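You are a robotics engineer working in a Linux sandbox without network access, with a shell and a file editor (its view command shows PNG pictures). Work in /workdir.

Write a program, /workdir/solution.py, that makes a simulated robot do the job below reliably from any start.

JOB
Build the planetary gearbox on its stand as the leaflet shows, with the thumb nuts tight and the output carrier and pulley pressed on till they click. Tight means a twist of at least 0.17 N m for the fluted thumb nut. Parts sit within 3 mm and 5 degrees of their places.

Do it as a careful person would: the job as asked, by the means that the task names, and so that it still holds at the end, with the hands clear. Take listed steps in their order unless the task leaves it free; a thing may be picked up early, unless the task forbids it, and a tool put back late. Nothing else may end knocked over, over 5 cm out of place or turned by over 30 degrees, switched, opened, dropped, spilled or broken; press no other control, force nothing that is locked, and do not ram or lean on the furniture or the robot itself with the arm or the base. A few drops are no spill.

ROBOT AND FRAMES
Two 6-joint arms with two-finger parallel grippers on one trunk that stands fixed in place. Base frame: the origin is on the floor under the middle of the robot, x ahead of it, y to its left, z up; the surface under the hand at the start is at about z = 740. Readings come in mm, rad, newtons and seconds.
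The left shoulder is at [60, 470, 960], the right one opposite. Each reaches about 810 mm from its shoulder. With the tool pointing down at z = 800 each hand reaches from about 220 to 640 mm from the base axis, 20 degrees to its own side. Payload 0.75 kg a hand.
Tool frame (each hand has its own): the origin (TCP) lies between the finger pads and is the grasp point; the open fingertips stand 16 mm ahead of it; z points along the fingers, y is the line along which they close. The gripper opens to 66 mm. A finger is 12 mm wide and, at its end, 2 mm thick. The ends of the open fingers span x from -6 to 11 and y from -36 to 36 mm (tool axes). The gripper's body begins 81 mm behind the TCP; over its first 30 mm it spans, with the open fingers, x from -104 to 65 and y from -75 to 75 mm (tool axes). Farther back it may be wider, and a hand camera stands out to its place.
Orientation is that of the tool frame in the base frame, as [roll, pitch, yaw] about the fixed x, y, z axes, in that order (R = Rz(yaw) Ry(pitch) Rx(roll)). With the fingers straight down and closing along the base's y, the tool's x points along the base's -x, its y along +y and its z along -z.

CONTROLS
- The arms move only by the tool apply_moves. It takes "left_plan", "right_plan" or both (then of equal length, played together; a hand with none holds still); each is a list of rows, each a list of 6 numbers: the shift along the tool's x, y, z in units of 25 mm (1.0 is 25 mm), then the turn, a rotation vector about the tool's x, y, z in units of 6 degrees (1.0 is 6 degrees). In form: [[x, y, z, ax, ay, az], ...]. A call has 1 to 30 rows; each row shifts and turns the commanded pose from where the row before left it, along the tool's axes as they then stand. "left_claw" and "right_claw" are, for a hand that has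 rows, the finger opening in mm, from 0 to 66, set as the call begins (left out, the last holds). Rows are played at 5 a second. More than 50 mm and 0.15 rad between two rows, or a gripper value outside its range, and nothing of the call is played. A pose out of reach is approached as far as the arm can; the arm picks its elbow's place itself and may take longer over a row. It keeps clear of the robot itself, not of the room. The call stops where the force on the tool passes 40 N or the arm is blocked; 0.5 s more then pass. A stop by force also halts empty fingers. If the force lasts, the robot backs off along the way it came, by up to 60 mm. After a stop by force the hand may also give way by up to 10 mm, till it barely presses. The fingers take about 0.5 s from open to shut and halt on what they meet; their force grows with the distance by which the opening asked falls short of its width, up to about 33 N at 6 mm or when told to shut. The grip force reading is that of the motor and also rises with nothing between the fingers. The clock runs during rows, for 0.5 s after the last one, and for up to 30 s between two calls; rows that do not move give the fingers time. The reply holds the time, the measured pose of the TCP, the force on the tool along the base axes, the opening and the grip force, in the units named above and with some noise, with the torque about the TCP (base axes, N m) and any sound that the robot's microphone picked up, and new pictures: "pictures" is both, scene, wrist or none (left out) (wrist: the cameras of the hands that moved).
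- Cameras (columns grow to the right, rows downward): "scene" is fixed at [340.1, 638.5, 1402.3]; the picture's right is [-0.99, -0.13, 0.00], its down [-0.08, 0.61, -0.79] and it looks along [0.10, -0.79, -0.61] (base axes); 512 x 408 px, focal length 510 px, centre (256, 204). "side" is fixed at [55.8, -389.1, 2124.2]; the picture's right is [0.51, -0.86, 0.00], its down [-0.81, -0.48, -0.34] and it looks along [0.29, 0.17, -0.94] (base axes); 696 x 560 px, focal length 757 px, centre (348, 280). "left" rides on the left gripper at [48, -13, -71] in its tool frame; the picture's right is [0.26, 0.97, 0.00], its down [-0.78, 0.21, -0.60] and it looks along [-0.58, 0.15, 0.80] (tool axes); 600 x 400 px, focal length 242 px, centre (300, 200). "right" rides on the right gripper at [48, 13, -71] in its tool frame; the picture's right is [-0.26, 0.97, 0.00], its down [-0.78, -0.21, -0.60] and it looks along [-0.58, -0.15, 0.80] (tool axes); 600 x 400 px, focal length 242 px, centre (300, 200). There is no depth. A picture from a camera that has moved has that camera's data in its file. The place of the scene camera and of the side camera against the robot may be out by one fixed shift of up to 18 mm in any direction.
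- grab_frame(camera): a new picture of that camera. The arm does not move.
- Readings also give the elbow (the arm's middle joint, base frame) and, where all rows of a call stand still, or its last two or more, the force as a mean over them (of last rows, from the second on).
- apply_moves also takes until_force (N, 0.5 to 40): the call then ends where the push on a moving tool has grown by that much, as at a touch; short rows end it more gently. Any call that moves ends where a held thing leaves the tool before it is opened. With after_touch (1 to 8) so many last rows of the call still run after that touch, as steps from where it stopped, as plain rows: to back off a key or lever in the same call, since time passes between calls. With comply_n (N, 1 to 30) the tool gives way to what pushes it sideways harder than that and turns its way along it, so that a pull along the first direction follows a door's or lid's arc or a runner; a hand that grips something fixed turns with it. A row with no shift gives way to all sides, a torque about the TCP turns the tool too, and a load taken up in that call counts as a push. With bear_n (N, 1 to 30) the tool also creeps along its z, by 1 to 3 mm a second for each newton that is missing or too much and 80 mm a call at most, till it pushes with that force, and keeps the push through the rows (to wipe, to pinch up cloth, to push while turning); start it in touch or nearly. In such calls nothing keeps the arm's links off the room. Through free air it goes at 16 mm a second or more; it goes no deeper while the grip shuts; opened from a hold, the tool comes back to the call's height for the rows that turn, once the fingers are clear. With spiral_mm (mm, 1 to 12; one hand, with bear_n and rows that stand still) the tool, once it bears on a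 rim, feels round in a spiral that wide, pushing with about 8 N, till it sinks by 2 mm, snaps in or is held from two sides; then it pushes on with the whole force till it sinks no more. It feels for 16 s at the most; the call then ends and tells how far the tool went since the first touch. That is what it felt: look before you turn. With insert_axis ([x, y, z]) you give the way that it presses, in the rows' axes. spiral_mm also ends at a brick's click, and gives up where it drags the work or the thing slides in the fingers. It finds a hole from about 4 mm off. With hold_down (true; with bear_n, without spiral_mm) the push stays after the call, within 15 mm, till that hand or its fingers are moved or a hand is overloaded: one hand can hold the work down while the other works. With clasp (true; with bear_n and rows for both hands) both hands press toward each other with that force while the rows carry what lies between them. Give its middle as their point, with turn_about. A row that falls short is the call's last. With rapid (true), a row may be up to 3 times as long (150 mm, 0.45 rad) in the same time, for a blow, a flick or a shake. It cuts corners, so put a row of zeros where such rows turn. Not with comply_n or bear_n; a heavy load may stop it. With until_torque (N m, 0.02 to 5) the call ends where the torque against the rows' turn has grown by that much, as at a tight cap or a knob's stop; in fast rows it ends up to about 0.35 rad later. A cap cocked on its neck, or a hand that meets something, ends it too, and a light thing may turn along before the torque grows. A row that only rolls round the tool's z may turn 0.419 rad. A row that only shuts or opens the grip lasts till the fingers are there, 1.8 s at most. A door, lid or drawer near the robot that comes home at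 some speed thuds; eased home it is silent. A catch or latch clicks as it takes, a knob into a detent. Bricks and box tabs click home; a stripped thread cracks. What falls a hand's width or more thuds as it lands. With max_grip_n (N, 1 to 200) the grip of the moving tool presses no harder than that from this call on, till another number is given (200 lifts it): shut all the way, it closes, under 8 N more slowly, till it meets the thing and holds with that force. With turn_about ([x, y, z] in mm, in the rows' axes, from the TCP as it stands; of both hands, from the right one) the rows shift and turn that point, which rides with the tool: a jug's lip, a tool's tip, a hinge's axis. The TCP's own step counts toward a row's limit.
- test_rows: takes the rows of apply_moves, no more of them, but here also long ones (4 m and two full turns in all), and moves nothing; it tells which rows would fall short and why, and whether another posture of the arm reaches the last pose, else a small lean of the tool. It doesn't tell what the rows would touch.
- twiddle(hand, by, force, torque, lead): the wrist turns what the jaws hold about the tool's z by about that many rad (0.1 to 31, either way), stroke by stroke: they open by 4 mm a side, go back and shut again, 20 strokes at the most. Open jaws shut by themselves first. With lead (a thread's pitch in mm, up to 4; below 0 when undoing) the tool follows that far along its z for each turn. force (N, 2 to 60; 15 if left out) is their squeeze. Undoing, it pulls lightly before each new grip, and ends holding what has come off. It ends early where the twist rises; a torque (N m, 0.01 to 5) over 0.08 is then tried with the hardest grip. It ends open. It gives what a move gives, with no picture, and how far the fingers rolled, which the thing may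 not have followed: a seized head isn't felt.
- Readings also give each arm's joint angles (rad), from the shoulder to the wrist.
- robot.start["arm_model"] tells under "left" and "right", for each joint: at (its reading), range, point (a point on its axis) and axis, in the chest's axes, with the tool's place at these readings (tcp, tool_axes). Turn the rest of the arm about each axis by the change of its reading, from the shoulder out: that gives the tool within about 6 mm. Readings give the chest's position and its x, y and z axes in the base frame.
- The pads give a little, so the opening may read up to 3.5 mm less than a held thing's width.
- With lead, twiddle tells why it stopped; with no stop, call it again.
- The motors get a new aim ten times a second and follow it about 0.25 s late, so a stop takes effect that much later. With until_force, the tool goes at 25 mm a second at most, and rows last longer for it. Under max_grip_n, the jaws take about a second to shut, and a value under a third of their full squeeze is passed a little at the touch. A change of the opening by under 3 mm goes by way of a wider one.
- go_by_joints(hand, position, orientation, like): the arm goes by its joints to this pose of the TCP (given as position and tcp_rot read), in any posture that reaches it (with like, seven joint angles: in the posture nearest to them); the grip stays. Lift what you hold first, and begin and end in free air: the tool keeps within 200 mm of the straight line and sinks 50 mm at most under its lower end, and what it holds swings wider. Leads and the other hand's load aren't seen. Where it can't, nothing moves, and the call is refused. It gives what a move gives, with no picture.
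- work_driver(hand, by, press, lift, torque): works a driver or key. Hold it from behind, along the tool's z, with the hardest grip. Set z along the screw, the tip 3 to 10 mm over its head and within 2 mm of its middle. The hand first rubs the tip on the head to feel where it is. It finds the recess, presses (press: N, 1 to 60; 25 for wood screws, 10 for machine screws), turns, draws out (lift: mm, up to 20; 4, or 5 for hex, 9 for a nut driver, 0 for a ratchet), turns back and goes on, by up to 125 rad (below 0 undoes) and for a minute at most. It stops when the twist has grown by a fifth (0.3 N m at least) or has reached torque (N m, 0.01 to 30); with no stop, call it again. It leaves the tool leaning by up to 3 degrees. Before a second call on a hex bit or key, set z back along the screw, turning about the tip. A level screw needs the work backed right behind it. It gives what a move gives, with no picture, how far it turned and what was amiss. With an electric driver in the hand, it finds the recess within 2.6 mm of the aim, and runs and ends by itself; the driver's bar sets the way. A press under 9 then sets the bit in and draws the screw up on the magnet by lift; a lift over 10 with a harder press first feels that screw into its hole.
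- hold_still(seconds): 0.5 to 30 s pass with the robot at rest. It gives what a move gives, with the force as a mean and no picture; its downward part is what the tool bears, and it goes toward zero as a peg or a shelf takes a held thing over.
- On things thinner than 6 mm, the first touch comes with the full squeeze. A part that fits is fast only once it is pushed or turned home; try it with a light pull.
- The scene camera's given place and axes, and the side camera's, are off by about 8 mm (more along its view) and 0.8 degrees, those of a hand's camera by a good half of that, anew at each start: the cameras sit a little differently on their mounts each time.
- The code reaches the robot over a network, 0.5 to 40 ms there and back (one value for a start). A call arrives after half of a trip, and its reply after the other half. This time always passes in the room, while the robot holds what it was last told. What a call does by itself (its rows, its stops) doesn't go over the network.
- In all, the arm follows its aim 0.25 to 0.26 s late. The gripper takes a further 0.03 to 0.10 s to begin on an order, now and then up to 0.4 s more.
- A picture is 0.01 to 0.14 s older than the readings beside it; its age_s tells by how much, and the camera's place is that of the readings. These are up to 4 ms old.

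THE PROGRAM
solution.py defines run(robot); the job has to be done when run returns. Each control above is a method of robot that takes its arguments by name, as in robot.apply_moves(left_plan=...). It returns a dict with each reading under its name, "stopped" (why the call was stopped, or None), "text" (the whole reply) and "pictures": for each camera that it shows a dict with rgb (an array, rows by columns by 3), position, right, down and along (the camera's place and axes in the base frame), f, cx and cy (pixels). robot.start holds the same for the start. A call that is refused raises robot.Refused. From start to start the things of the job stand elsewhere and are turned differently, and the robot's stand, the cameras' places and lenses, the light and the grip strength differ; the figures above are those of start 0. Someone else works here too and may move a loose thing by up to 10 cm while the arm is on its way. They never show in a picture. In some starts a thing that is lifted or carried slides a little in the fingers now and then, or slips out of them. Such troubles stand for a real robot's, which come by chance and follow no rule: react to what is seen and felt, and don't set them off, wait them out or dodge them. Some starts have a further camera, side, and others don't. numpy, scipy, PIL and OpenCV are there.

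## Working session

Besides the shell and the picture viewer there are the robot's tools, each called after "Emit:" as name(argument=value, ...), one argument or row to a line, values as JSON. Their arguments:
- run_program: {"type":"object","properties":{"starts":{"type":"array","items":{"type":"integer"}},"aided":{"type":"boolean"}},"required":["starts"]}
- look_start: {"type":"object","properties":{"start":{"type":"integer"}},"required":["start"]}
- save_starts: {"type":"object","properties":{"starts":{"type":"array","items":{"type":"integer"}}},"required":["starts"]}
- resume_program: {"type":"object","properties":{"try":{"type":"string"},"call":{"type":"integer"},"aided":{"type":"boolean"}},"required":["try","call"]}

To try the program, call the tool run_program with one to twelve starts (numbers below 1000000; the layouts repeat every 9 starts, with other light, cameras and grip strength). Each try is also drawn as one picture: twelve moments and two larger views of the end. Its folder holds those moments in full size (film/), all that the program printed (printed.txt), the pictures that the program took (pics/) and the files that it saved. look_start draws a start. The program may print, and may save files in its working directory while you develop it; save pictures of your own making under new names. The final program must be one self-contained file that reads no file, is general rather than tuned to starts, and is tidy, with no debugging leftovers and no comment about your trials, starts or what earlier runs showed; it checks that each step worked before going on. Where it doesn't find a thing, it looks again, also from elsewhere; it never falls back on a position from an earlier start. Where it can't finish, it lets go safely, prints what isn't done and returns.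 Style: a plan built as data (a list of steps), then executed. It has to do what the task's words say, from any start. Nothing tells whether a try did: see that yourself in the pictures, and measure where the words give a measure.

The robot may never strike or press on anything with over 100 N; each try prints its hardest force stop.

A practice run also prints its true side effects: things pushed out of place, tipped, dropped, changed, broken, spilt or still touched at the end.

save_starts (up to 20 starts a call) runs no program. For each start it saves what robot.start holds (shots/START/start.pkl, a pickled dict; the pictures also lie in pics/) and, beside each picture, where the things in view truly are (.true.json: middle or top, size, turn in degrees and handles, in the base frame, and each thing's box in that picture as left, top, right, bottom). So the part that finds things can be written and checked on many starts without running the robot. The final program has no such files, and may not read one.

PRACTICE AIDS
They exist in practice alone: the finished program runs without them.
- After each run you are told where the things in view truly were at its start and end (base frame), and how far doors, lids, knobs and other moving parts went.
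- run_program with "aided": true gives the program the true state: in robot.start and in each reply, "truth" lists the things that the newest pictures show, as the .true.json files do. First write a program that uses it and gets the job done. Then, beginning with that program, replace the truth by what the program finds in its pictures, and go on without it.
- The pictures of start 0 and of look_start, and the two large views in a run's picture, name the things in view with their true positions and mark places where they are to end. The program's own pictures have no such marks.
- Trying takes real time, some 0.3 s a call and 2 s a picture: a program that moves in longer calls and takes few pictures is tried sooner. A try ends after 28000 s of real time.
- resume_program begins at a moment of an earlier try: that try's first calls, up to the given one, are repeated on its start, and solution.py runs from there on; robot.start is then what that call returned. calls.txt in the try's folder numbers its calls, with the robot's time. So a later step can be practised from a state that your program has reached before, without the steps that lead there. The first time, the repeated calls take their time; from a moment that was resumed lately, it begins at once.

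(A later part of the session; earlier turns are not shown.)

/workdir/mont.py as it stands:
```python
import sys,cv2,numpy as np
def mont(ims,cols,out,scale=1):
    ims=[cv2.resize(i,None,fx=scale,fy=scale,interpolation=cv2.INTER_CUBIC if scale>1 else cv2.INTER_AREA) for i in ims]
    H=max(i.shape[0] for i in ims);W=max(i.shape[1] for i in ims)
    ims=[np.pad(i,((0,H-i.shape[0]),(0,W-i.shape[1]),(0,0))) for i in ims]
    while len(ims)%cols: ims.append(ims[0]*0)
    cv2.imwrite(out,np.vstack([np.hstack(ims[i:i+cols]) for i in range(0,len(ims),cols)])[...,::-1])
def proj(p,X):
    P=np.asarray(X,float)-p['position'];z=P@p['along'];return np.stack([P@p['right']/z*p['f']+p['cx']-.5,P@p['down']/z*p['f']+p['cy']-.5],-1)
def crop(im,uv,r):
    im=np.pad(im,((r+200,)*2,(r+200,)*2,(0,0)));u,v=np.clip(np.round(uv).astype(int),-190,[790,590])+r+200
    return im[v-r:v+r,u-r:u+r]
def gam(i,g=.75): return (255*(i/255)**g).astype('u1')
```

```bash
cd /workdir; ls; wc -l src/*.py dev.py x/*.py
```

```text
bprior.pkl
bstate.pkl
build.py
bundle.py
dev.py
dims.pkl
fingerfit.py
kin0.py
lib0.py
mont.py
pics
plot.py
py
runs
seg.pkl
shots
solution.py
src
start0
truth.py
v
x
   85 src/10_geometry.py
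  131 src/20_shapes.py
   46 src/25_parts.py
  174 src/30_vision.py
   82 src/40_gripper.py
  205 src/50_arm.py
  108 src/60_map.py
   29 dev.py
   12 x/survey.py
   20 x/tiny.py
  892 total
```

```bash
cd /workdir; cat src/00*.py 2>/dev/null; cat src/10_geometry.py src/20_shapes.py src/25_parts.py
```

```text
import cv2
import numpy as np
from scipy.spatial import ConvexHull
from scipy.spatial.transform import Rotation

UP = np.array([0.0, 0.0, 1.0])


# ---------------------------------------------------------------- frames

def rot_y(a):
    c, s = np.cos(a), np.sin(a)
    return np.array([[c, 0, s], [0, 1, 0], [-s, 0, c]])


def rot_z(a):
    c, s = np.cos(a), np.sin(a)
    return np.array([[c, -s, 0], [s, c, 0], [0, 0, 1]])


def frame(place=(0, 0, 0), axes=None):
    """A rigid pose as a 4 x 4 matrix."""
    T = np.eye(4)
    T[:3, 3] = place
    if axes is not None:
        T[:3, :3] = axes
    return T


def upright(x, y, z, yaw=0.0):
    return frame((x, y, z), rot_z(yaw))


def inv(T):
    return frame(-T[:3, :3].T @ T[:3, 3], T[:3, :3].T)


def carry(T, points):
    return np.asarray(points, float) @ T[:3, :3].T + T[:3, 3]


def from_twist(v):
    """The pose of a shift (mm) and a rotation vector (rad)."""
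    return frame(v[:3], cv2.Rodrigues(np.array(v[3:], float))[0])


def to_twist(T):
    return np.r_[T[:3, 3], Rotation.from_matrix(T[:3, :3]).as_rotvec()]


def adjoint(T):
    """Takes a small twist from the frame T into the frame that T is given in."""
    R = T[:3, :3]
    return np.block([[R, np.cross(T[:3, 3], R.T).T], [np.zeros((3, 3)), R]])


def shifted(T, by):
    return frame(T[:3, 3] + by, T[:3, :3])


def yaw_of(T):
    return np.arctan2(T[1, 0] - T[0, 1], T[0, 0] + T[1, 1])


def tilt_of(T):
    return np.arccos(np.clip(T[2, 2], -1, 1))


def levelled(T):
    return upright(*T[:3, 3], yaw_of(T))


def wrap(angle, period=2 * np.pi):
    return (angle + period / 2) % period - period / 2


def norm(v):
    return np.linalg.norm(v, axis=-1)


def variances(*spreads):
    return np.diag(np.square(spreads))


rad, deg = np.radians, np.degrees


# ---------------------------------------------------------------- shapes
# An outline is a function of x, y that is negative inside; a part is a stack of extruded outlines.

def disc(r, x0=0.0, y0=0.0):
    return lambda x, y: np.hypot(x - x0, y - y0) - r


def plate(half_x, half_y, corner=0.0, x0=0.0):
    def outline(x, y):
        a, b = abs(x - x0) - half_x + corner, abs(y) - half_y + corner
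        return np.hypot(np.maximum(a, 0), np.maximum(b, 0)) + np.minimum(np.maximum(a, b), 0) - corner
    return outline


def turned(outline, angle):
    c, s = np.cos(angle), np.sin(angle)
    return lambda x, y: outline(c * x + s * y, c * y - s * x)


def join(*outlines):
    return lambda x, y: np.min([o(x, y) for o in outlines], 0)


def both(*outlines):
    return lambda x, y: np.max([o(x, y) for o in outlines], 0)


def cut(outline, *holes):
    return lambda x, y: np.maximum(outline(x, y), -join(*holes)(x, y))


def around(count, outline):
    """So many copies of an outline that lies about the x axis."""
    def copies(x, y):
        a, r = wrap(np.arctan2(y, x), 2 * np.pi / count), np.hypot(x, y)
        return outline(r * np.cos(a), r * np.sin(a))
    return copies


def toothed(count, radii, half_widths):
    """A gear with a tooth on the x axis, from the tooth's half width at some radii."""
    def tooth(x, y):
        return np.maximum(abs(y) - np.interp(x, radii, half_widths), x - radii[-1])
    return join(disc(radii[0]), around(count, tooth))


class Shape:
    """A solid with the edges that a camera can see on it."""
    CELL = 0.2

    def __init__(self, layers, marks=(), size=30.0, turns=0, spacing=1.0):
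        self.layers, self.turns, self.spacing, self.size = layers, turns, spacing, size
        self.period = 2 * np.pi / turns if turns else 0.0
        self.top = max(z1 for _, z1, _ in layers)
        axis = np.arange(-size, size + self.CELL, self.CELL)
        x, y = np.meshgrid(axis, axis, indexing="ij")
        heights = np.arange(-1, self.top + 1, self.CELL / 2) + self.CELL / 4
        self.plan, self.storeys = np.zeros(x.shape, np.uint16), np.zeros(len(heights), np.uint16)
        self.walls, rims = [], []
        for k, (z0, z1, outline) in enumerate(layers):
            inside = outline(x, y) < 0
            self.plan[inside] |= 1 << k
            self.storeys[(heights > z0) & (heights < z1)] |= 1 << k
            for points, normals in self.loops(outline, inside):
                self.walls.append((z0, z1, points, normals))
                rims += [self.rim(points, normals, z, True) for z in (z0, z1)]
        for z, outline in marks:
            rims += [self.rim(p, n, z, False) for p, n in self.loops(outline, outline(x, y) < 0)]
        self.rims = np.vstack(rims)
        self.radius = max(norm(points).max() for _, _, points, _ in self.walls)

    def loops(self, outline, inside):
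        """The outline's closed curves as points with outward normals."""
        for contour in cv2.findContours(inside.astype(np.uint8), cv2.RETR_LIST, cv2.CHAIN_APPROX_NONE)[0]:
            step = max(1, min(int(self.spacing / self.CELL), len(contour) // 20))
            p = contour[::step, 0, ::-1] * self.CELL - self.size
            for _ in range(3):
                g = np.stack([outline(*(p + d).T) - outline(*(p - d).T) for d in 0.02 * np.eye(2)], 1) / 0.04
                p = p - g * (outline(*p.T) / np.maximum(norm(g) ** 2, 0.3))[:, None]
            yield p, g / np.maximum(norm(g), 1e-6)[:, None]

    def rim(self, points, normals, z, creases_only):
        """Rows of point, tangent and the direction into free air, along a level edge."""
        P, N = np.c_[points, np.full(len(points), z)], np.c_[normals, np.zeros(len(points))]
        sides = np.stack([a * N + b * UP for a in (-1, 1) for b in (-1, 1)])
        free = ~self.solid(P + 0.3 * sides)
        out = (sides * free[..., None]).sum(0)
        keep = (free.sum(0) % 2 == 1) if creases_only else norm(out) > 0
        return np.c_[P, np.cross(UP, N), out / np.maximum(norm(out), 1e-6)[:, None]][keep]

    def solid(self, p):
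        i = np.clip(((p[..., :2] + self.size) / self.CELL + 0.5).astype(np.int32), 0, len(self.plan) - 1)
        k = np.clip(((p[..., 2] + 1) * (2 / self.CELL)).astype(np.int32), 0, len(self.storeys) - 1)
        return (self.plan[i[..., 0], i[..., 1]] & self.storeys[k]) > 0

    def edges(self, eye):
        """The level edges, and the upright ones that bound the walls as seen from the eye."""
        rows = [self.rims]
        for z0, z1, p, n in self.walls:
            facing = ((eye[:2] - p) * n).sum(1)
            heights = np.arange(z0 + 0.6, z1 - 0.3, self.spacing)
            for i in np.flatnonzero(facing * np.roll(facing, 1) < 0):
                j = i - 1
                w = facing[j] / (facing[j] - facing[i])
                at, out = p[j] + w * (p[i] - p[j]), n[j] + w * (n[i] - n[j])
                if n[i] @ n[j] < 0.85:
                    ends = np.array([n[i], n[j]])
                    if abs(np.linalg.det(ends)) > 0.3:
                        at = np.linalg.solve(ends, [n[i] @ p[i], n[j] @ p[j]])
                edge = np.tile(np.r_[at, 0, UP, out / max(norm(out), 1e-6), 0], (len(heights), 1))
                edge[:, 2] = heights
                rows.append(edge)
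        return np.vstack(rows)

    def hides(self, points, eye):
        """Which of the points (in this shape's frame) the solid hides from the eye."""
        ray = eye - points
        length = norm(ray)
        ray = ray / length[:, None] + 1e-9
        r = self.radius + 0.5
        a, b = (np.array([-r, -r, 0]) - points) / ray, (np.array([r, r, self.top]) - points) / ray
        enter, leave = np.maximum(np.minimum(a, b).max(1), 0), np.minimum(np.maximum(a, b).min(1), length)
        hidden, near = np.zeros(len(points), bool), np.flatnonzero(leave > enter)
        if len(near):
            steps = np.linspace(0, 1, int(min((leave - enter)[near].max() / 0.8, 90)) + 3, dtype=np.float32) ** 1.3
            t = (enter[near, None] + (leave - enter)[near, None] * steps).astype(np.float32)
            along = points[near, None].astype(np.float32) + ray[near, None].astype(np.float32) * t[..., None]
            hidden[near] = self.solid(along).any(1)
        return hidden


# ---------------------------------------------------------------- the parts, each standing on z = 0 about its own axis

TABLE = 740.0
STUD_CIRCLE, PIN_CIRCLE = 50.0, 24.0


def make_shapes():
    lugs = lambda r: around(3, disc(r, STUD_CIRCLE))
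    arms = around(3, plate((STUD_CIRCLE + 8) / 2, 8, 7.99, (STUD_CIRCLE + 8) / 2))
    pins = lambda r: around(4, disc(r, PIN_CIRCLE))
    square = turned(plate(24.6, 24.6, 7.9), np.pi / 4)
    chamfered = lambda across: both(plate(21.12, 21.12), turned(plate(across, across), np.pi / 4))
    teeth = toothed(12, (9.47, 11.3, 12.0, 13.0, 13.65), (1.48, 1.37, 1.27, 0.85, 0.4))
    inner_teeth = turned(toothed(36, (34.85, 38.57), (2.58, 0.76)), rad(5))
    housing = join(disc(44.2), arms)
    flutes = lambda x, y: np.hypot(x, y) - 11.33 - 0.6 * (1 - 2 * abs(np.sin(4 * np.arctan2(y, x))) ** 1.3)
    screws = lambda x, y: np.hypot(abs(x) - 56.3, abs(y) - 52.6) - 2.3
    tube = lambda outer, bore: cut(disc(outer), disc(bore))
    gear = lambda bore: Shape([(0, 9.8, cut(teeth, disc(bore))), (9.8, 18.6, tube(7.32, bore))],
                              size=15, turns=12, spacing=0.6)
    return {
        "stand": Shape([(0, 5.8, plate(66, 62, 10.7)), (5.8, 15.7, cut(plate(25.4, 25.4), plate(21.45, 21.45))),
                        (5.8, 43.9, lugs(7.3)), (43.9, 101, lugs(2.55))], [(5.8, screws)],
                       size=70, turns=1, spacing=1.6),
        "motor": Shape([(0, 8.9, chamfered(26.9)), (8.9, 29.6, chamfered(25.1)),
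                        (29.6, 37.8, cut(chamfered(26.9), turned(around(4, disc(1.2, 21.9)), np.pi / 4))),
                        (37.8, 39.6, disc(10.9)), (39.6, 61.3, disc(2.4))], [(29.6, chamfered(26.9))],
                       size=24, turns=4),
        "ring": Shape([(0, 4.8, cut(housing, disc(11.6), lugs(3.3))), (4.8, 20.9, cut(housing, inner_teeth, lugs(3.3)))],
                      size=60, turns=3, spacing=1.2),
        "carrier": Shape([(0, 4.9, cut(square, disc(2.55))), (4.9, 30.4, pins(3.4))], size=33, turns=4),
        "sun": gear(2.57),
        "planet": gear(3.53),
        "output": Shape([(0, 6.9, cut(square, pins(3.6))), (6.9, 49.6, disc(4.93))], size=33, turns=4),
        "bridge": Shape([(0, 19.8, cut(lugs(7.8), lugs(3.3))),
                         (19.8, 25.8, cut(join(arms, disc(17.8)), lugs(3.3), disc(6.2))),
                         (25.8, 29.9, tube(17.8, 6.2)), (29.9, 35.3, tube(17.8, 13.0))], size=60, turns=3, spacing=1.2),
        "nut": Shape([(0, 3.6, tube(7.4, 3.2)), (3.6, 14.7, cut(flutes, disc(3.2)))], [(14.7, disc(4.46))],
                     size=14, turns=8, spacing=0.6),
        "bearing": Shape([(0, 7.85, tube(12.75, 5.6))], [(7.85, disc(10.9)), (7.85, disc(7.5))], size=14, spacing=0.7),
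        "collar": Shape([(0, 7.3, tube(8.4, 5.25))], size=10, spacing=0.6),
        "pulley": Shape([(0, 5.2, tube(8.5, 5.1)), (5.2, 6.5, tube(14, 5.1)), (6.5, 14.7, tube(11.5, 5.1)),
                         (14.7, 15.8, tube(14, 5.1))], size=15, spacing=0.7),
    }
```

```bash
cd /workdir; cat src/30_vision.py src/40_gripper.py
```

```text
# ---------------------------------------------------------------- fitting shapes to pictures

class View:
    """One picture from a hand's camera. Its pose (camera to world) is our latest belief."""

    def __init__(self, arm):
        picture = arm.reply["pictures"][arm.side]
        self.arm, self.q, self.gap = arm, arm.q, arm.gap
        self.rgb, self.f = picture["rgb"], picture["f"]
        self.centre = np.array([picture["cx"], picture["cy"]]) - 0.5
        axes = np.array([picture["right"], picture["down"], picture["along"]], float).T
        self.pose = frame(picture["position"], Rotation.from_matrix(axes).as_matrix())
        level = max(np.percentile(self.rgb[::4, ::4].max(2), 75), 40)
        self.tone = cv2.GaussianBlur(np.sqrt((self.rgb.astype(np.float32) + 6) / np.float32(level)), (0, 0), 0.6)
        self._strength = None

    def clear(self, points):
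        """Which points (world) are in the picture and not behind a finger."""
        local = carry(inv(self.pose), points)
        keep, eye = self.inside(self.pixels(local)) & (local[:, 2] > 15), self.arm.eye()
        keep[keep] = ~fingers_hide(carry(eye, local[keep]), eye[:3, 3], self.gap)
        return keep

    def pixels(self, in_camera):
        return self.f * in_camera[..., :2] / np.maximum(in_camera[..., 2:], 1.0) + self.centre

    def project(self, points):
        return self.pixels(carry(inv(self.pose), points))

    def on_level(self, uv, z):
        """Where the rays through these pixels meet the height z."""
        uv = np.asarray(uv, float)
        ray = np.concatenate([(uv - self.centre) / self.f, np.ones(uv.shape[:-1] + (1,))], -1) @ self.pose[:3, :3].T
        return self.pose[:3, 3] + ray * ((z - self.pose[2, 3]) / np.minimum(ray[..., 2:], -1e-3))

    def inside(self, uv, margin=3):
        return ((uv > margin) & (uv < np.array(self.rgb.shape[1::-1]) - 1 - margin)).all(-1)

    def sample(self, image, uv):
        return cv2.remap(image, uv.astype(np.float32), None, cv2.INTER_LINEAR, borderMode=cv2.BORDER_REPLICATE)

    def strength(self):
        """How much of an edge there is at each pixel, for each of eight directions of its normal."""
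        if self._strength is None:
            gx, gy = (cv2.Sobel(self.tone, cv2.CV_32F, *d) / 8 for d in ((1, 0), (0, 1)))
            xx, yy, xy = (gx * gx).sum(2), (gy * gy).sum(2), (gx * gy).sum(2)
            size, angle = np.sqrt(xx + yy), np.arctan2(2 * xy, xx - yy) / 2
            size = size * size / (size * size + 0.03 ** 2)
            maps = [size * np.cos(angle - np.float32(k * np.pi / 8)) ** 8 for k in range(8)]
            self._strength = np.stack([cv2.GaussianBlur(m, (0, 0), 1.2) - cv2.blur(m, (15, 15)) for m in maps])
        return self._strength


def visible_edges(view, shape, T, others=(), limit=700):
    """Points and tangents (world) of the edges in sight on a shape at T. others: the (shape, pose) in the way."""
    eye = view.pose[:3, 3]
    e = shape.edges(carry(inv(T), eye))
    e = e[::int(len(e) / (2.5 * limit)) + 1]
    rows = np.c_[carry(T, e[:, :3]), e[:, 3:6] @ T[:3, :3].T, e[:, 6:] @ T[:3, :3].T]
    rows = rows[view.clear(rows[:, :3])]
    for solid, pose in [(shape, T), *others]:
        back = inv(pose)
        rows = rows[~solid.hides(carry(back, rows[:, :3] + 0.4 * rows[:, 6:]), carry(back, eye))]
    return rows[:, :3], rows[:, 3:6]


def image_normals(view, local, tangents):
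    along = tangents[:, :2] - local[:, :2] * tangents[:, 2:] / local[:, 2:]
    length = norm(along)
    return np.c_[-along[:, 1], along[:, 0]] / np.maximum(length, 1e-6)[:, None], length


def direction_of(normals):
    return np.round(np.arctan2(normals[:, 1], normals[:, 0]) / (np.pi / 8)).astype(int) % 8


def best_shift(view, points, tangents, reach):
    """The shift in pixels that lays these edges best onto the picture's, and how well."""
    if len(points) < 12:
        return np.zeros(2), -1.0
    step = len(points) // 260 + 1
    back = inv(view.pose)
    local = carry(back, points[::step])
    normals, _ = image_normals(view, local, tangents[::step] @ back[:3, :3].T)
    kind = direction_of(normals)
    maps = view.strength()
    total = np.zeros((2 * reach + 1, 2 * reach + 1), np.float32)
    height, width = maps.shape[1:]
    for k, (u, v) in zip(kind, np.round(view.pixels(local)).astype(int)):
        u0, u1, v0, v1 = max(u - reach, 0), min(u + reach + 1, width), max(v - reach, 0), min(v + reach + 1, height)
        if u1 > u0 and v1 > v0:
            total[v0 - v + reach:v1 - v + reach, u0 - u + reach:u1 - u + reach] += maps[k, v0:v1, u0:u1]
    v, u = np.unravel_index(total.argmax(), total.shape)
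    return np.array([u - reach, v - reach], float), float(total.max() / len(kind))


class EdgeSearch:
    """The picture's edges that lie across model edges, within some pixels of them."""

    def __init__(self, view, local, tangents, reach):
        self.view, self.origin = view, view.pixels(local)
        self.normals, length = image_normals(view, local, tangents)
        self.weight = np.minimum(length, 1.0)
        offsets = np.arange(-reach - 1, reach + 1.01, 0.5)
        line = self.origin[:, None] + self.normals[:, None] * offsets[:, None]
        side = self.normals[:, None, ::-1] * [1, -1]
        profile = sum(view.sample(view.tone, line + s * side) for s in (-1, 0, 1)) / 3
        slope = norm(profile[:, 2:] - profile[:, :-2])
        before, here, after = slope[:, :-2], slope[:, 1:-1], slope[:, 2:]
        self.offsets = offsets[2:-2] + 0.25 * np.clip((before - after) / np.minimum(before - 2 * here + after, -1e-6), -1, 1)
        self.strength = ((here > before) & (here >= after)) * here ** 2 / (here ** 2 + 0.035 ** 2)

    def pull(self, local, blur):
        """For each point: the pixels to its edge, the trust in it, and pixels per mm of its motion."""
        now = ((self.view.pixels(local) - self.origin) * self.normals).sum(1)
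        gap = self.offsets - now[:, None]
        w = self.strength * np.exp(-0.5 * (gap / blur) ** 2)
        total = w.sum(1)
        slope = np.c_[self.normals, -(self.normals * local[:, :2]).sum(1) / local[:, 2]] * self.view.f / local[:, 2:]
        return (w * gap).sum(1) / (total + 1e-9), self.weight * total / (total + 0.25), slope


class Fit:
    """Lays edges onto the picture's by a small rigid motion, given in the pivot's frame with a prior covariance.
    Holds that motion, its information matrix, and the count and share of edge points that met an edge."""

    def __init__(self, view, points, tangents, pivot, prior, start=np.zeros(6), blurs=(2.5, 1.8, 1.2, 0.9, 0.7)):
        back, self.pivot = inv(pivot), pivot
        points, tangents = carry(back, points), tangents @ back[:3, :3].T
        motion, to_camera, stiffness = from_twist(start), inv(view.pose) @ pivot, np.linalg.inv(prior)
        for round_, blur in enumerate(blurs):
            if round_ % 2 == 0:
                T = to_camera @ motion
                search = EdgeSearch(view, carry(T, points), tangents @ T[:3, :3].T, int(2.5 * blur + 1.5))
            for _ in range(3):
                moved = carry(motion, points)
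                gap, trust, slope = search.pull(carry(to_camera, moved), blur)
                slope = slope @ to_camera[:3, :3]
                J = np.c_[slope, np.cross(moved - motion[:3, 3], slope)]
                w = trust * 0.5 / blur ** 2
                self.information = J.T @ (J * w[:, None])
                step = np.linalg.solve(self.information + stiffness, J.T @ (w * gap) - stiffness @ to_twist(motion))
                motion = frame(motion[:3, 3] + step[:3], from_twist(step)[:3, :3] @ motion[:3, :3])
        self.twist, self.pose = to_twist(motion), pivot @ motion
        self.count = float((trust * (abs(gap) < 0.8)).sum())
        self.share = self.count / search.weight.sum()
        self.surprise = float(np.sqrt(self.twist @ stiffness @ self.twist))


def match(view, shape, T, prior, others=(), guesses=(np.zeros(6),), keep=2):
    """The best Fit of a shape expected at T, from some first guesses of its motion. None where it is out of sight."""
    middle = np.array([0, 0, shape.top / 2])
    image = lambda twist: view.project(carry(T @ from_twist(twist), middle))
    G = np.stack([image(d) - image(-d) for d in 0.001 * np.eye(6)], 1) / 0.002
    spread = G @ prior @ G.T + np.eye(2)
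    reach = int(np.clip(3 * np.sqrt(np.linalg.eigvalsh(spread)[1]), 3, 45))
    gain, starts = prior @ G.T @ np.linalg.inv(spread), []
    for guess in guesses:
        shift, score = best_shift(view, *visible_edges(view, shape, T @ from_twist(guess), others, 260), reach)
        starts.append((score, guess + gain @ shift))
    fits = []
    for _, start in sorted(starts, key=lambda s: -s[0])[:keep]:
        for blurs in ((3.5, 2.5, 1.8, 1.2),) * (reach > 8) + ((1.8, 1.2, 0.9, 0.7),):
            back = T @ inv(T @ from_twist(start))
            points, tangents = visible_edges(view, shape, T @ from_twist(start), others)
            if len(points) < 25:
                break
            fit = Fit(view, carry(back, points), tangents @ back[:3, :3].T, T, prior, start, blurs)
            start = fit.twist
        else:
            fits.append(fit)
    return max(fits, key=lambda fit: fit.share, default=None)


# ---------------------------------------------------------------- the gripper, in its tool frame

TIP = np.array([0.5, 0.0, 16.4])       # the wedge-shaped fingers pinch with their end edges
OPEN = 66.0
FINGER_EDGES = np.array([[8.47, 0.04, 16.6, -0.74, -0.17, 16.33], [-3.04, 0.17, 13.55, -25.31, 6.34, -47.68],
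                         [0.83, 2.03, -2.04, -18.25, 7.22, -55.25], [1.81, 2.04, -3.16, 9.89, 6.29, -44.03],
                         [7.73, 3.55, 14.73, 18.7, 26.34, -38.87]]).reshape(-1, 2, 3)
# Each block is two level rectangles: x from, x to, y from, y to, z.
FINGER_BLOCKS = [((-2, 8.5, 0, 2.6, 16.4), (-22, 19, 5.6, 26, -38)), ((-22, 27, 5.6, 27, -38), (-30, 27, 8, 27, -81))]
BODY_BLOCKS = [((-25, 25, -75, 75, -81), (-25, 25, -75, 75, -111)), ((25, 65, -28, 28, -66), (25, 65, -28, 28, -95)),
               ((-104, -62, -24, 24, -101), (-116, -25, -24, 24, -127)), ((-35, 35, -35, 35, -111), (-35, 35, -35, 35, -230))]


def block_skin(block, spacing):
    """Points all over a block's surface."""
    front, back = np.array(block, float)
    spans = np.maximum(front[[1, 3]] - front[[0, 2]], back[[1, 3]] - back[[0, 2]])
    counts = [int(s / spacing) + 2 for s in (*spans, front[4] - back[4])]
    a, b, c = np.meshgrid(*(np.linspace(0, 1, n) for n in counts), indexing="ij")
    skin = (a % 1 == 0) | (b % 1 == 0) | (c % 1 == 0)
    a, b, box = a[skin], b[skin], front + c[skin][:, None] * (back - front)
    return np.c_[box[:, 0] + a * (box[:, 1] - box[:, 0]), box[:, 2] + b * (box[:, 3] - box[:, 2]), box[:, 4]]


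FINGER_SKIN = np.vstack([block_skin(FINGER_BLOCKS[0], 3.0), block_skin(FINGER_BLOCKS[1], 6.0)])
BODY_SKIN = np.vstack([block_skin(block, 8.0) for block in BODY_BLOCKS])
FINGER_FACES = [np.unique(ConvexHull(block_skin(block, 1000)).equations.round(4), axis=0) for block in FINGER_BLOCKS]


def both_fingers(points, gap):
    one = points + [0, gap / 2, 0]
    return np.vstack([one, one * [1, -1, 1]])


def fingers_hide(points, eye, gap, margin=0.8):
    """Which points the fingers hide from the eye, all in the tool frame."""
    hidden = np.zeros(len(points), bool)
    for side in (1, -1):
        p, e = (np.asarray(v) * [1, side, 1] - [0, gap / 2, 0] for v in (points, eye))
        for faces in FINGER_FACES:
            closing = (p - e) @ faces[:, :3].T
            t = (margin - faces[:, 3] - faces[:, :3] @ e) / (closing + 1e-9)
            hidden |= np.where(closing < 0, t, 0).max(1) < np.minimum(np.where(closing < 0, 1, t).min(1), 1)
    return hidden


def finger_edges(gap):
    counts = (8, 40, 30, 20, 36)
    points = np.vstack([a + (b - a) * np.linspace(0.08, 0.9, n)[:, None] for (a, b), n in zip(FINGER_EDGES, counts)])
    along = FINGER_EDGES[:, 1] - FINGER_EDGES[:, 0]
    return both_fingers(points, gap), both_fingers(np.repeat(along / norm(along)[:, None], counts, 0), 0)


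def find_mount(view):
    """The camera's true pose in the tool frame, from where it sees the fingers, and the share of edges found."""
    given = inv(view.arm.nominal(view.q)) @ view.pose
    points, tangents = finger_edges(view.gap)
    local = carry(inv(given), points[::2])
    normals, _ = image_normals(view, local, tangents[::2] @ given[:3, :3])
    maps = np.stack([cv2.GaussianBlur(m, (0, 0), 2.0) for m in view.strength()])
    shifts = np.mgrid[-12:12.1:1, -12:12.1:1, -21:21.1:1.5].reshape(3, -1).T
    uv = view.pixels(local - shifts[:, None])
    u, v = np.moveaxis(np.clip(np.round(uv).astype(int), 0, np.array(maps.shape[:0:-1]) - 1), -1, 0)
    view.pose = given @ frame(shifts[(maps[direction_of(normals), v, u] * view.inside(uv)).mean(1).argmax()])
    seen = view.inside(view.project(points), 6)
    fit = Fit(view, points[seen], tangents[seen], view.pose, variances(4, 4, 6, 0.007, 0.007, 0.007))
    return view.pose @ inv(from_twist(fit.twist)), fit.share


def leaning(tip, heading, lean):
    """The tool pose with its TIP at this point, the fingers level with each other and pointing down and toward
    the heading. The camera is then uppermost and, at a lean of 36 degrees, looks straight down."""
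    axes = rot_z(heading) @ rot_y(-lean) @ np.diag([1.0, -1.0, -1.0])
    return frame(np.asarray(tip, float) - axes @ TIP, axes)


def stance(T):
    """The tip, heading and lean of a tool pose."""
    heading = np.arctan2(T[0, 1], -T[1, 1])
    return carry(T, TIP), heading, np.arctan2(T[0, 2] * np.cos(heading) + T[1, 2] * np.sin(heading), -T[2, 2])
```

```bash
cd /workdir; cat src/50_arm.py src/60_map.py; cat dev.py x/survey.py build.py py
```

```text
# ---------------------------------------------------------------- an arm

UPPER_ARM, ELBOW_OFFSET, FOREARM, HAND = np.hypot(300, 60), np.arctan2(60, 300), 300.0, 199.7
LOWEST = np.array([-3.0, -1.75, ELBOW_OFFSET + 0.26, -2.95, 0.17, -2.95])
HIGHEST = np.array([3.0, 1.19, 3.0, 2.95, 2.1, 2.95])
SAG = np.array([0, -0.021, -0.002, 0, 0, 0])              # aim less joint angle, in the middle of the play
PLAY = np.array([0.0015, 0.014, 0.005, 0.002, 0.002, 0.002])
CRUISE = TABLE + 165                                      # the fingertips' height over everything on the table


def chain(q):
    """The tool pose as seen from the shoulder, and the axis and a point of each joint."""
    turret = rot_z(q[0])
    forearm = turret @ rot_y(q[1] + q[2])
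    wrist = forearm @ rot_z(q[3])
    tool = wrist @ rot_y(q[4]) @ rot_z(q[5])
    elbow = UPPER_ARM * (turret @ rot_y(q[1] + ELBOW_OFFSET))[:, 2]
    centre = elbow + FOREARM * forearm[:, 2]
    axes = np.array([UP, turret[:, 1], turret[:, 1], forearm[:, 2], wrist[:, 1], tool[:, 2]])
    return frame(centre + HAND * tool[:, 2], tool), axes, np.array([0 * UP, 0 * UP, elbow, centre, centre, centre])


def joints_for(T):
    """The inverse of chain, with the elbow up and the wrist bent forward."""
    centre = T[:3, 3] - HAND * T[:3, 2]
    span = norm(centre)
    bend = np.arccos(np.clip((span ** 2 - UPPER_ARM ** 2 - FOREARM ** 2) / (2 * UPPER_ARM * FOREARM), -1, 1))
    q0, q2 = np.arctan2(centre[1], centre[0]), bend + ELBOW_OFFSET
    q1 = np.arccos(centre[2] / span) - np.arctan2(FOREARM * np.sin(bend), UPPER_ARM + FOREARM * np.cos(bend)) - ELBOW_OFFSET
    M = (rot_z(q0) @ rot_y(q1 + q2)).T @ T[:3, :3]
    return np.array([q0, q1, q2, np.arctan2(M[1, 2], M[0, 2]), np.arccos(np.clip(M[2, 2], -1, 1)), np.arctan2(M[2, 1], -M[2, 0])])


def jacobian(q, point=np.zeros(3)):
    """How a point of the tool shifts and turns (base axes) with each joint."""
    T, axes, places = chain(q)
    return np.r_[np.cross(axes, carry(T, point) - places).T, axes.T]


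def within_limits(q):
    return bool(((q > LOWEST) & (q < HIGHEST)).all())


class Arm:
    """One arm: its readings, what it was last told, and how it truly differs from its readings."""
    # The spread of self.errors: joint offsets, droop of four joints, the shoulder's place, the camera's mount.
    SPREAD = np.r_[[0.04] * 6, [0.02] * 4, 2, 2, 4, [0.4] * 3, [0.003] * 3]

    def __init__(self, robot, side):
        self.robot, self.side = robot, side
        self.signs = np.array([-1, 1, 1, -1, 1, -1]) if side == "left" else np.ones(6)
        self.shoulder = np.array(robot.start["chest position"]) + [60, 470 if side == "left" else -470, 0]
        self.errors, self.mount, self.play = np.zeros(len(self.SPREAD)), None, np.zeros(6)
        self.read(robot.start)
        self.aim = self.q

    # ---- geometry

    def nominal(self, q):
        return shifted(chain(q)[0], self.shoulder)

    def bent(self, q, errors):
        """By how much the links stand off from the joint readings."""
        T, axes, places = chain(q)
        levers = np.cross(axes[1:5], carry(T, [0, 0, -100]) - places[1:5])[:, 2] / 1000
        return errors[:6] + np.r_[0, errors[6:10] * levers, 0]

    def tool(self, q=None, errors=None):
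        q, errors = self.q if q is None else q, self.errors if errors is None else errors
        return shifted(self.nominal(q + self.bent(q, errors)), errors[10:13])

    def eye(self, errors=None):
        return self.mount @ from_twist((self.errors if errors is None else errors)[13:])

    def solve(self, T):
        q = joints_for(shifted(T, -self.shoulder - self.errors[10:13]))
        return q - self.bent(q, self.errors)

    def bearing(self, point):
        return np.arctan2(point[1] - self.shoulder[1], point[0] - self.shoulder[0])

    # ---- talking to the robot

    def read(self, reply):
        get = lambda name: np.array(reply[f"{self.side}_{name}"], float)
        q = get("joint angles")[[0, 1, 3, 4, 5, 6]] * self.signs
        T, told = self.nominal(q), Rotation.from_euler("xyz", get("tcp_rot"))
        miss = np.r_[get("position") - T[:3, 3], (told * Rotation.from_matrix(T[:3, :3].T)).as_rotvec(), np.zeros(6)]
        weights = 1 / np.r_[[0.07] * 3, [0.0005] * 9]
        self.q = q + np.linalg.lstsq(np.r_[jacobian(q), np.eye(6)] * weights[:, None], miss * weights, rcond=None)[0]
        self.force = get("mean force" if f"{self.side}_mean force" in reply else "contact_force")
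        self.torque, self.gap, self.reply = get("torque"), float(get("finger_gap")), reply

    def note_aim(self, aim):
        self.play = np.clip(self.play + (aim - self.aim) / PLAY, -1, 1)
        self.aim = aim

    def send(self, aims, pace=1.0, claw=None, **options):
        """Plays these joint aims as rows. Returns whether all of them were played."""
        rows, last = [], self.aim
        for aim in aims:
            stride = to_twist(inv(self.nominal(last)) @ self.nominal(aim))
            count = int(max(norm(stride[:3]) / 40, norm(stride[3:]) / 0.12, abs(aim - last).max() / 0.2) / pace) + 1
            rows += list(np.linspace(last, aim, count + 1)[1:])
            last = aim
        if claw is not None:
            options[self.side + "_claw"] = float(np.clip(claw, 0, OPEN))
        for part in np.array_split(rows, (len(rows) + 29) // 30):
            poses = [self.nominal(q) for q in (self.aim, *part)]
            plan = [(to_twist(inv(a) @ b) / np.repeat([25, rad(6)], 3)).tolist() for a, b in zip(poses, poses[1:])]
            self.read(self.robot.apply_moves(**{self.side + "_plan": plan}, **options))
            for aim in part:
                self.note_aim(aim)
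            if self.reply["stopped"] or "short" in self.reply["text"]:
                self.note_aim(self.q)
                return False
        return True

    def jump(self, q):
        """Changes posture, high over the table."""
        T = self.nominal(q)
        self.read(self.robot.go_by_joints(hand=self.side, position=T[:3, 3].tolist(),
                                          orientation=Rotation.from_matrix(T[:3, :3]).as_euler("xyz").tolist(),
                                          like=np.insert(q * self.signs, 2, 0).tolist()))
        self.note_aim(self.q if self.reply["stopped"] else q)

    def rest(self, rows=2, **options):
        return self.send([self.aim] * rows, **options)

    # ---- motion

    def follow(self, poses, **options):
        """Goes through these tool poses, allowing for sag and play."""
        goals = [self.solve(T) for T in poses]
        ways = np.clip(np.diff([self.q] + goals, axis=0) / PLAY, -1, 1)
        return self.send([q + SAG + PLAY * way for q, way in zip(goals, ways)], **options)

    def line(self, goal, step=25.0, **options):
        start = self.tool()
        turn, shift = to_twist(inv(start) @ goal)[3:], goal[:3, 3] - start[:3, 3]
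        count = int(max(norm(shift) / step, norm(turn) / 0.1)) + 1
        return self.follow([shifted(start @ from_twist(np.r_[0, 0, 0, turn * t]), shift * t)
                            for t in np.linspace(0, 1, count + 1)[1:]], **options)

    def sweep(self, start, goal):
        """The poses on a way round the shoulder, or None where the arm can't keep to it."""
        def polar(T):
            tip, heading, lean = stance(T)
            bearing = self.bearing(tip)
            return np.array([norm(tip[:2] - self.shoulder[:2]), bearing, tip[2], wrap(heading - bearing), lean])

        a, b = polar(start), polar(goal)
        count = int(max(abs(b - a) / [30, 0.05, 30, 0.1, 0.1])) + 2
        for tuck in (0, 25, 60):
            poses = []
            for t in np.linspace(0, 1, count + 1):
                r, bearing, z, skew, lean = a + t * (b - a)
                tip = self.shoulder[:2] + (r - tuck * np.sin(np.pi * t)) * np.array([np.cos(bearing), np.sin(bearing)])
                poses.append(leaning((*tip, z), bearing + skew, lean))
            qs = np.array([self.solve(T) for T in poses])
            if all(map(within_limits, qs[1:])) and abs(np.diff(qs, axis=0)).max() < 0.6:
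                return poses[1:]
        return None

    def travel(self, goal, **options):
        """Goes to a pose at cruising height from another one."""
        here = self.tool()
        poses = self.sweep(here, goal) if abs(here[2, 1]) < 0.2 else None
        if poses is None:
            self.jump(self.solve(goal) + SAG)
            poses = [goal]
        return self.follow(poses, **options)

    def nudge(self, shift, turn=np.zeros(3), point=TIP, **options):
        """One small move of a point of the tool, which leaves the sticky shoulder alone where that will do."""
        weights = 1 / np.array([0.15, 0.15, 0.6, 0.007, 0.007, 0.007])
        J, want = jacobian(self.q, point) * weights[:, None], np.r_[shift, turn] * weights

        def best(free):
            A = J * free
            dq = np.linalg.solve(A.T @ A + np.eye(6) / 0.05 ** 2, A.T @ want)
            return dq, norm(A @ dq - want)

        dq, _ = best(np.ones(6))
        if dq[1] * self.play[1] < 0.8 * abs(dq[1]):
            spared, miss = best(np.array([1, 0, 1, 1, 1, 1]))
            dq = spared if miss < 1.5 else dq
        way = np.sign(dq) * (abs(dq) > 0.0003)
        return self.send([self.aim + dq + 0.75 * PLAY * (way - self.play * abs(way))] * 2, **options)

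    def miss(self, goal, point=TIP):
        """The shift of the point and the turn that would bring the tool to the goal."""
        T = self.tool()
        return carry(goal, point) - carry(T, point), Rotation.from_matrix(goal[:3, :3] @ T[:3, :3].T).as_rotvec()

    def settle(self, goal, across=0.5, upward=1.0, point=TIP, tries=8):
        """Nudges the tool till it is this near to the goal."""
        for _ in range(tries):
            shift, turn = self.miss(goal, point)
            if norm(shift[:2]) < across and abs(shift[2]) < upward and norm(turn) < 0.02:
                return True
            self.nudge(0.85 * shift, 0.85 * turn, point)
        return False


# ---------------------------------------------------------------- the map: one Kalman filter over both arms and all things

SHAPES = make_shapes()
PICTURE_NOISE = variances(0.3, 0.3, 0.3, 0.0015, 0.0015, 0.0015)
FIT_NOISE = variances(0.08, 0.08, 0.15, 0.003, 0.003, 0.002)
ON_TABLE = variances(8, 8, 0.05, 0.001, 0.001, 0.15)
GOOD_SHARE = 0.42


class Thing:
    def __init__(self, kind, pose, slot):
        self.kind, self.shape, self.slot = kind, SHAPES[kind], slot
        self.pose = pose                # in the world, or in the tool frame of its holder
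        self.holder, self.built_in = None, kind == "stand"

    @property
    def world(self):
        return self.pose if self.holder is None else self.holder.tool() @ self.pose

    @property
    def place(self):
        return self.world[:3, 3]


class Map:
    def __init__(self, arms):
        size = len(Arm.SPREAD)
        self.arms, self.things, self.jitter = arms, [], np.zeros(6)
        self.slots = {arm.side: slice(6 + k * size, 6 + (k + 1) * size) for k, arm in enumerate(arms)}
        self.cov = variances(*np.ones(6), *np.tile(Arm.SPREAD, len(arms)))

    def all(self, kind):
        return [thing for thing in self.things if thing.kind == kind]

    def add(self, kind, pose, cov=ON_TABLE):
        size = len(self.cov)
        self.cov = np.pad(self.cov, (0, 6))
        self.things.append(Thing(kind, pose, slice(size, size + 6)))
        self.loosen(self.things[-1].slot, cov)
        return self.things[-1]

    def loosen(self, slot, cov):
        self.cov[slot], self.cov[:, slot] = 0, 0
        self.cov[slot, slot] = cov

    def put(self, thing, pose, cov, holder=None):
        thing.pose, thing.holder = pose, holder
        self.loosen(thing.slot, cov)

    def camera(self, view, errors=None):
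        return view.arm.tool(view.q, errors) @ from_twist(self.jitter) @ view.arm.eye(errors)

    def begin(self, view):
        """Turns to a new picture."""
        self.jitter = np.zeros(6)
        self.loosen(slice(0, 6), PICTURE_NOISE)
        view.pose, errors = self.camera(view), view.arm.errors
        view.slopes = np.zeros((6, self.slots[self.arms[-1].side].stop))
        view.slopes[:, :6] = adjoint(inv(view.arm.eye()))
        view.slopes[:, self.slots[view.arm.side]] = np.stack(
            [to_twist(inv(view.pose) @ self.camera(view, errors + d)) for d in 1e-5 * np.eye(len(errors))], 1) / 1e-5

    def pose_in(self, view, thing):
        return view.pose @ inv(view.arm.eye()) @ thing.pose if thing.holder is view.arm else thing.world

    def in_the_way(self, view, T, shape, but=None):
        """The things that may hide some of a shape at T."""
        eye, found = view.pose[:3, 3], []
        ray = T[:3, 3] - eye
        for other in self.things:
            pose = self.pose_in(view, other)
            middle = carry(pose, [0, 0, other.shape.top / 2]) - eye
            nearest = ray * np.clip(middle @ ray / (ray @ ray), 0, 1)
            if other is not but and norm(middle - nearest) < shape.radius + other.shape.radius + other.shape.top / 2:
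                found.append((other.shape, pose))
        return found

    def in_view(self, view, thing):
        local = carry(inv(view.pose) @ self.pose_in(view, thing), [0, 0, thing.shape.top / 2])
        return 20 < local[2] < 330 and view.inside(view.pixels(local), -0.5 * view.f * thing.shape.radius / local[2])

    def sight(self, view, thing, guesses=(np.zeros(6),), least=GOOD_SHARE):
        """Looks for the thing where it is expected, and learns from it. Returns the Fit, with .good set."""
        T = self.pose_in(view, thing)
        H = np.zeros((6, len(self.cov)))
        H[:, :view.slopes.shape[1]] = -adjoint(inv(T) @ view.pose) @ view.slopes
        if thing.holder is view.arm:
            H[:, :self.slots[view.arm.side].stop - 6] = 0
        H[:, thing.slot] = np.eye(6)
        S = H @ self.cov @ H.T + FIT_NOISE
        fit = match(view, thing.shape, T, S, self.in_the_way(view, T, thing.shape, thing), guesses)
        if fit is None:
            return None
        fit.good = fit.share > least and fit.count > 20 and fit.surprise < 6
        if fit.good:
            gain = self.cov @ H.T @ np.linalg.inv(S)
            self.cov = self.cov - gain @ (S - np.linalg.inv(np.linalg.inv(S) + fit.information)) @ gain.T
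            self.cov = (self.cov + self.cov.T) / 2
            change = gain @ fit.twist
            self.jitter = self.jitter + change[:6]
            for arm in self.arms:
                arm.errors = arm.errors + change[self.slots[arm.side]]
            for other in self.things:
                other.pose = other.pose @ from_twist(change[other.slot])
            view.pose = self.camera(view)
        return fit
import glob,pickle,os,sys,time
_src=''.join(open(f).read() for f in sorted(glob.glob('/workdir/src/*.py')))
open('/tmp/all.py','w').write(_src)
exec(compile(_src,'/tmp/all.py','exec'))
np.set_printoptions(suppress=True,linewidth=200,precision=2)
from mont import mont,gam
def overlay(view,P,sc=3,box=None,col=(255,0,255),flip=False,pad=12,g=.7):
    uv=view.project(P)
    if box is None: box=np.r_[np.maximum(uv.min(0)-pad,0),uv.max(0)+pad].astype(int)
    im=cv2.resize(gam(view.rgb[box[1]:box[3],box[0]:box[2]],g),None,fx=sc,fy=sc,interpolation=2)
    for u,v in ((uv-box[:2]+.5)*sc-.5): cv2.circle(im,(int(round(u)),int(round(v))),0 if sc<4 else 1,col,-1)
    return np.ascontiguousarray(im[::-1,::-1]) if flip else im
def fitsize(im,s):
    k=s/max(im.shape[:2]);return cv2.resize(im,None,fx=k,fy=k,interpolation=cv2.INTER_AREA if k<1 else 2)
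class Fake:
    def __init__(s,start): s.start=start
NAMES={"bare stepper motor":'motor',"ring gear housing":'ring',"pinned planet carrier":'carrier',"sun gear":'sun',"planet gear":'planet',"output carrier":'output',"bearing bridge":'bridge',"fluted thumb nut":'nut',"sealed bearing":'bearing',"spacer collar":'collar',"belt pulley":'pulley'}
def true_parts(s):
    import truth;out=[]
    for t in truth.truth(s%9):
        if t['name'] not in NAMES: continue
        k=NAMES[t['name']];a=rad(t['yaw']+90*(k in('ring','bridge')));c=np.array(t['centre'][:2])-{'ring':6.7,'bridge':12.5}.get(k,0)*np.array([np.cos(a),np.sin(a)])
        out.append((k,upright(*c,TABLE,a)))
    return out
def load_survey(s,run='01[24]'):
    st,L=pickle.load(open(glob.glob(f'runs/{run}_start{s}/log.pkl')[-1],'rb'))
    arms={h:Arm(Fake(st),h) for h in('left','right')};V=[]
    for h,r in L: arms[h].read(r);V.append(View(arms[h]))
    return arms,V
import pickle
def run(robot):
    log=[]
    arms={s:Arm(robot,s) for s in('left','right')}
    try:
        for s,spots in(('left',[(380,230,25),(520,200,25),(500,70,25),(330,330,25)]),('right',[(330,-380,25),(500,-450,25),(630,-380,25),(570,-230,25),(520,-110,25),(400,-150,25),(400,-20,25)])):
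            a=arms[s]
            for x,y,sk in spots:
                tip=np.array([x,y,CRUISE]);T=leaning(tip,a.bearing(tip)+rad(sk)*(1 if s=='left' else -1),rad(30))
                ok=a.travel(T);a.rest(pictures='wrist');log.append((s,a.reply))
                if not ok or not within_limits(a.solve(T)): print(s,x,y,ok,a.solve(T))
    finally: pickle.dump((robot.start,log),open('log.pkl','wb'))
import sys,glob
src=''.join(open(f).read() for f in sorted(glob.glob('/workdir/src/*.py')))
for f in sys.argv[1:]: src+='\n\n'+open(f).read()
open('/workdir/solution.py','w').write(src)
#!/bin/bash
cd /workdir; PYTHONPATH=$PYTHONPATH:/workdir exec python3 "$@"
```

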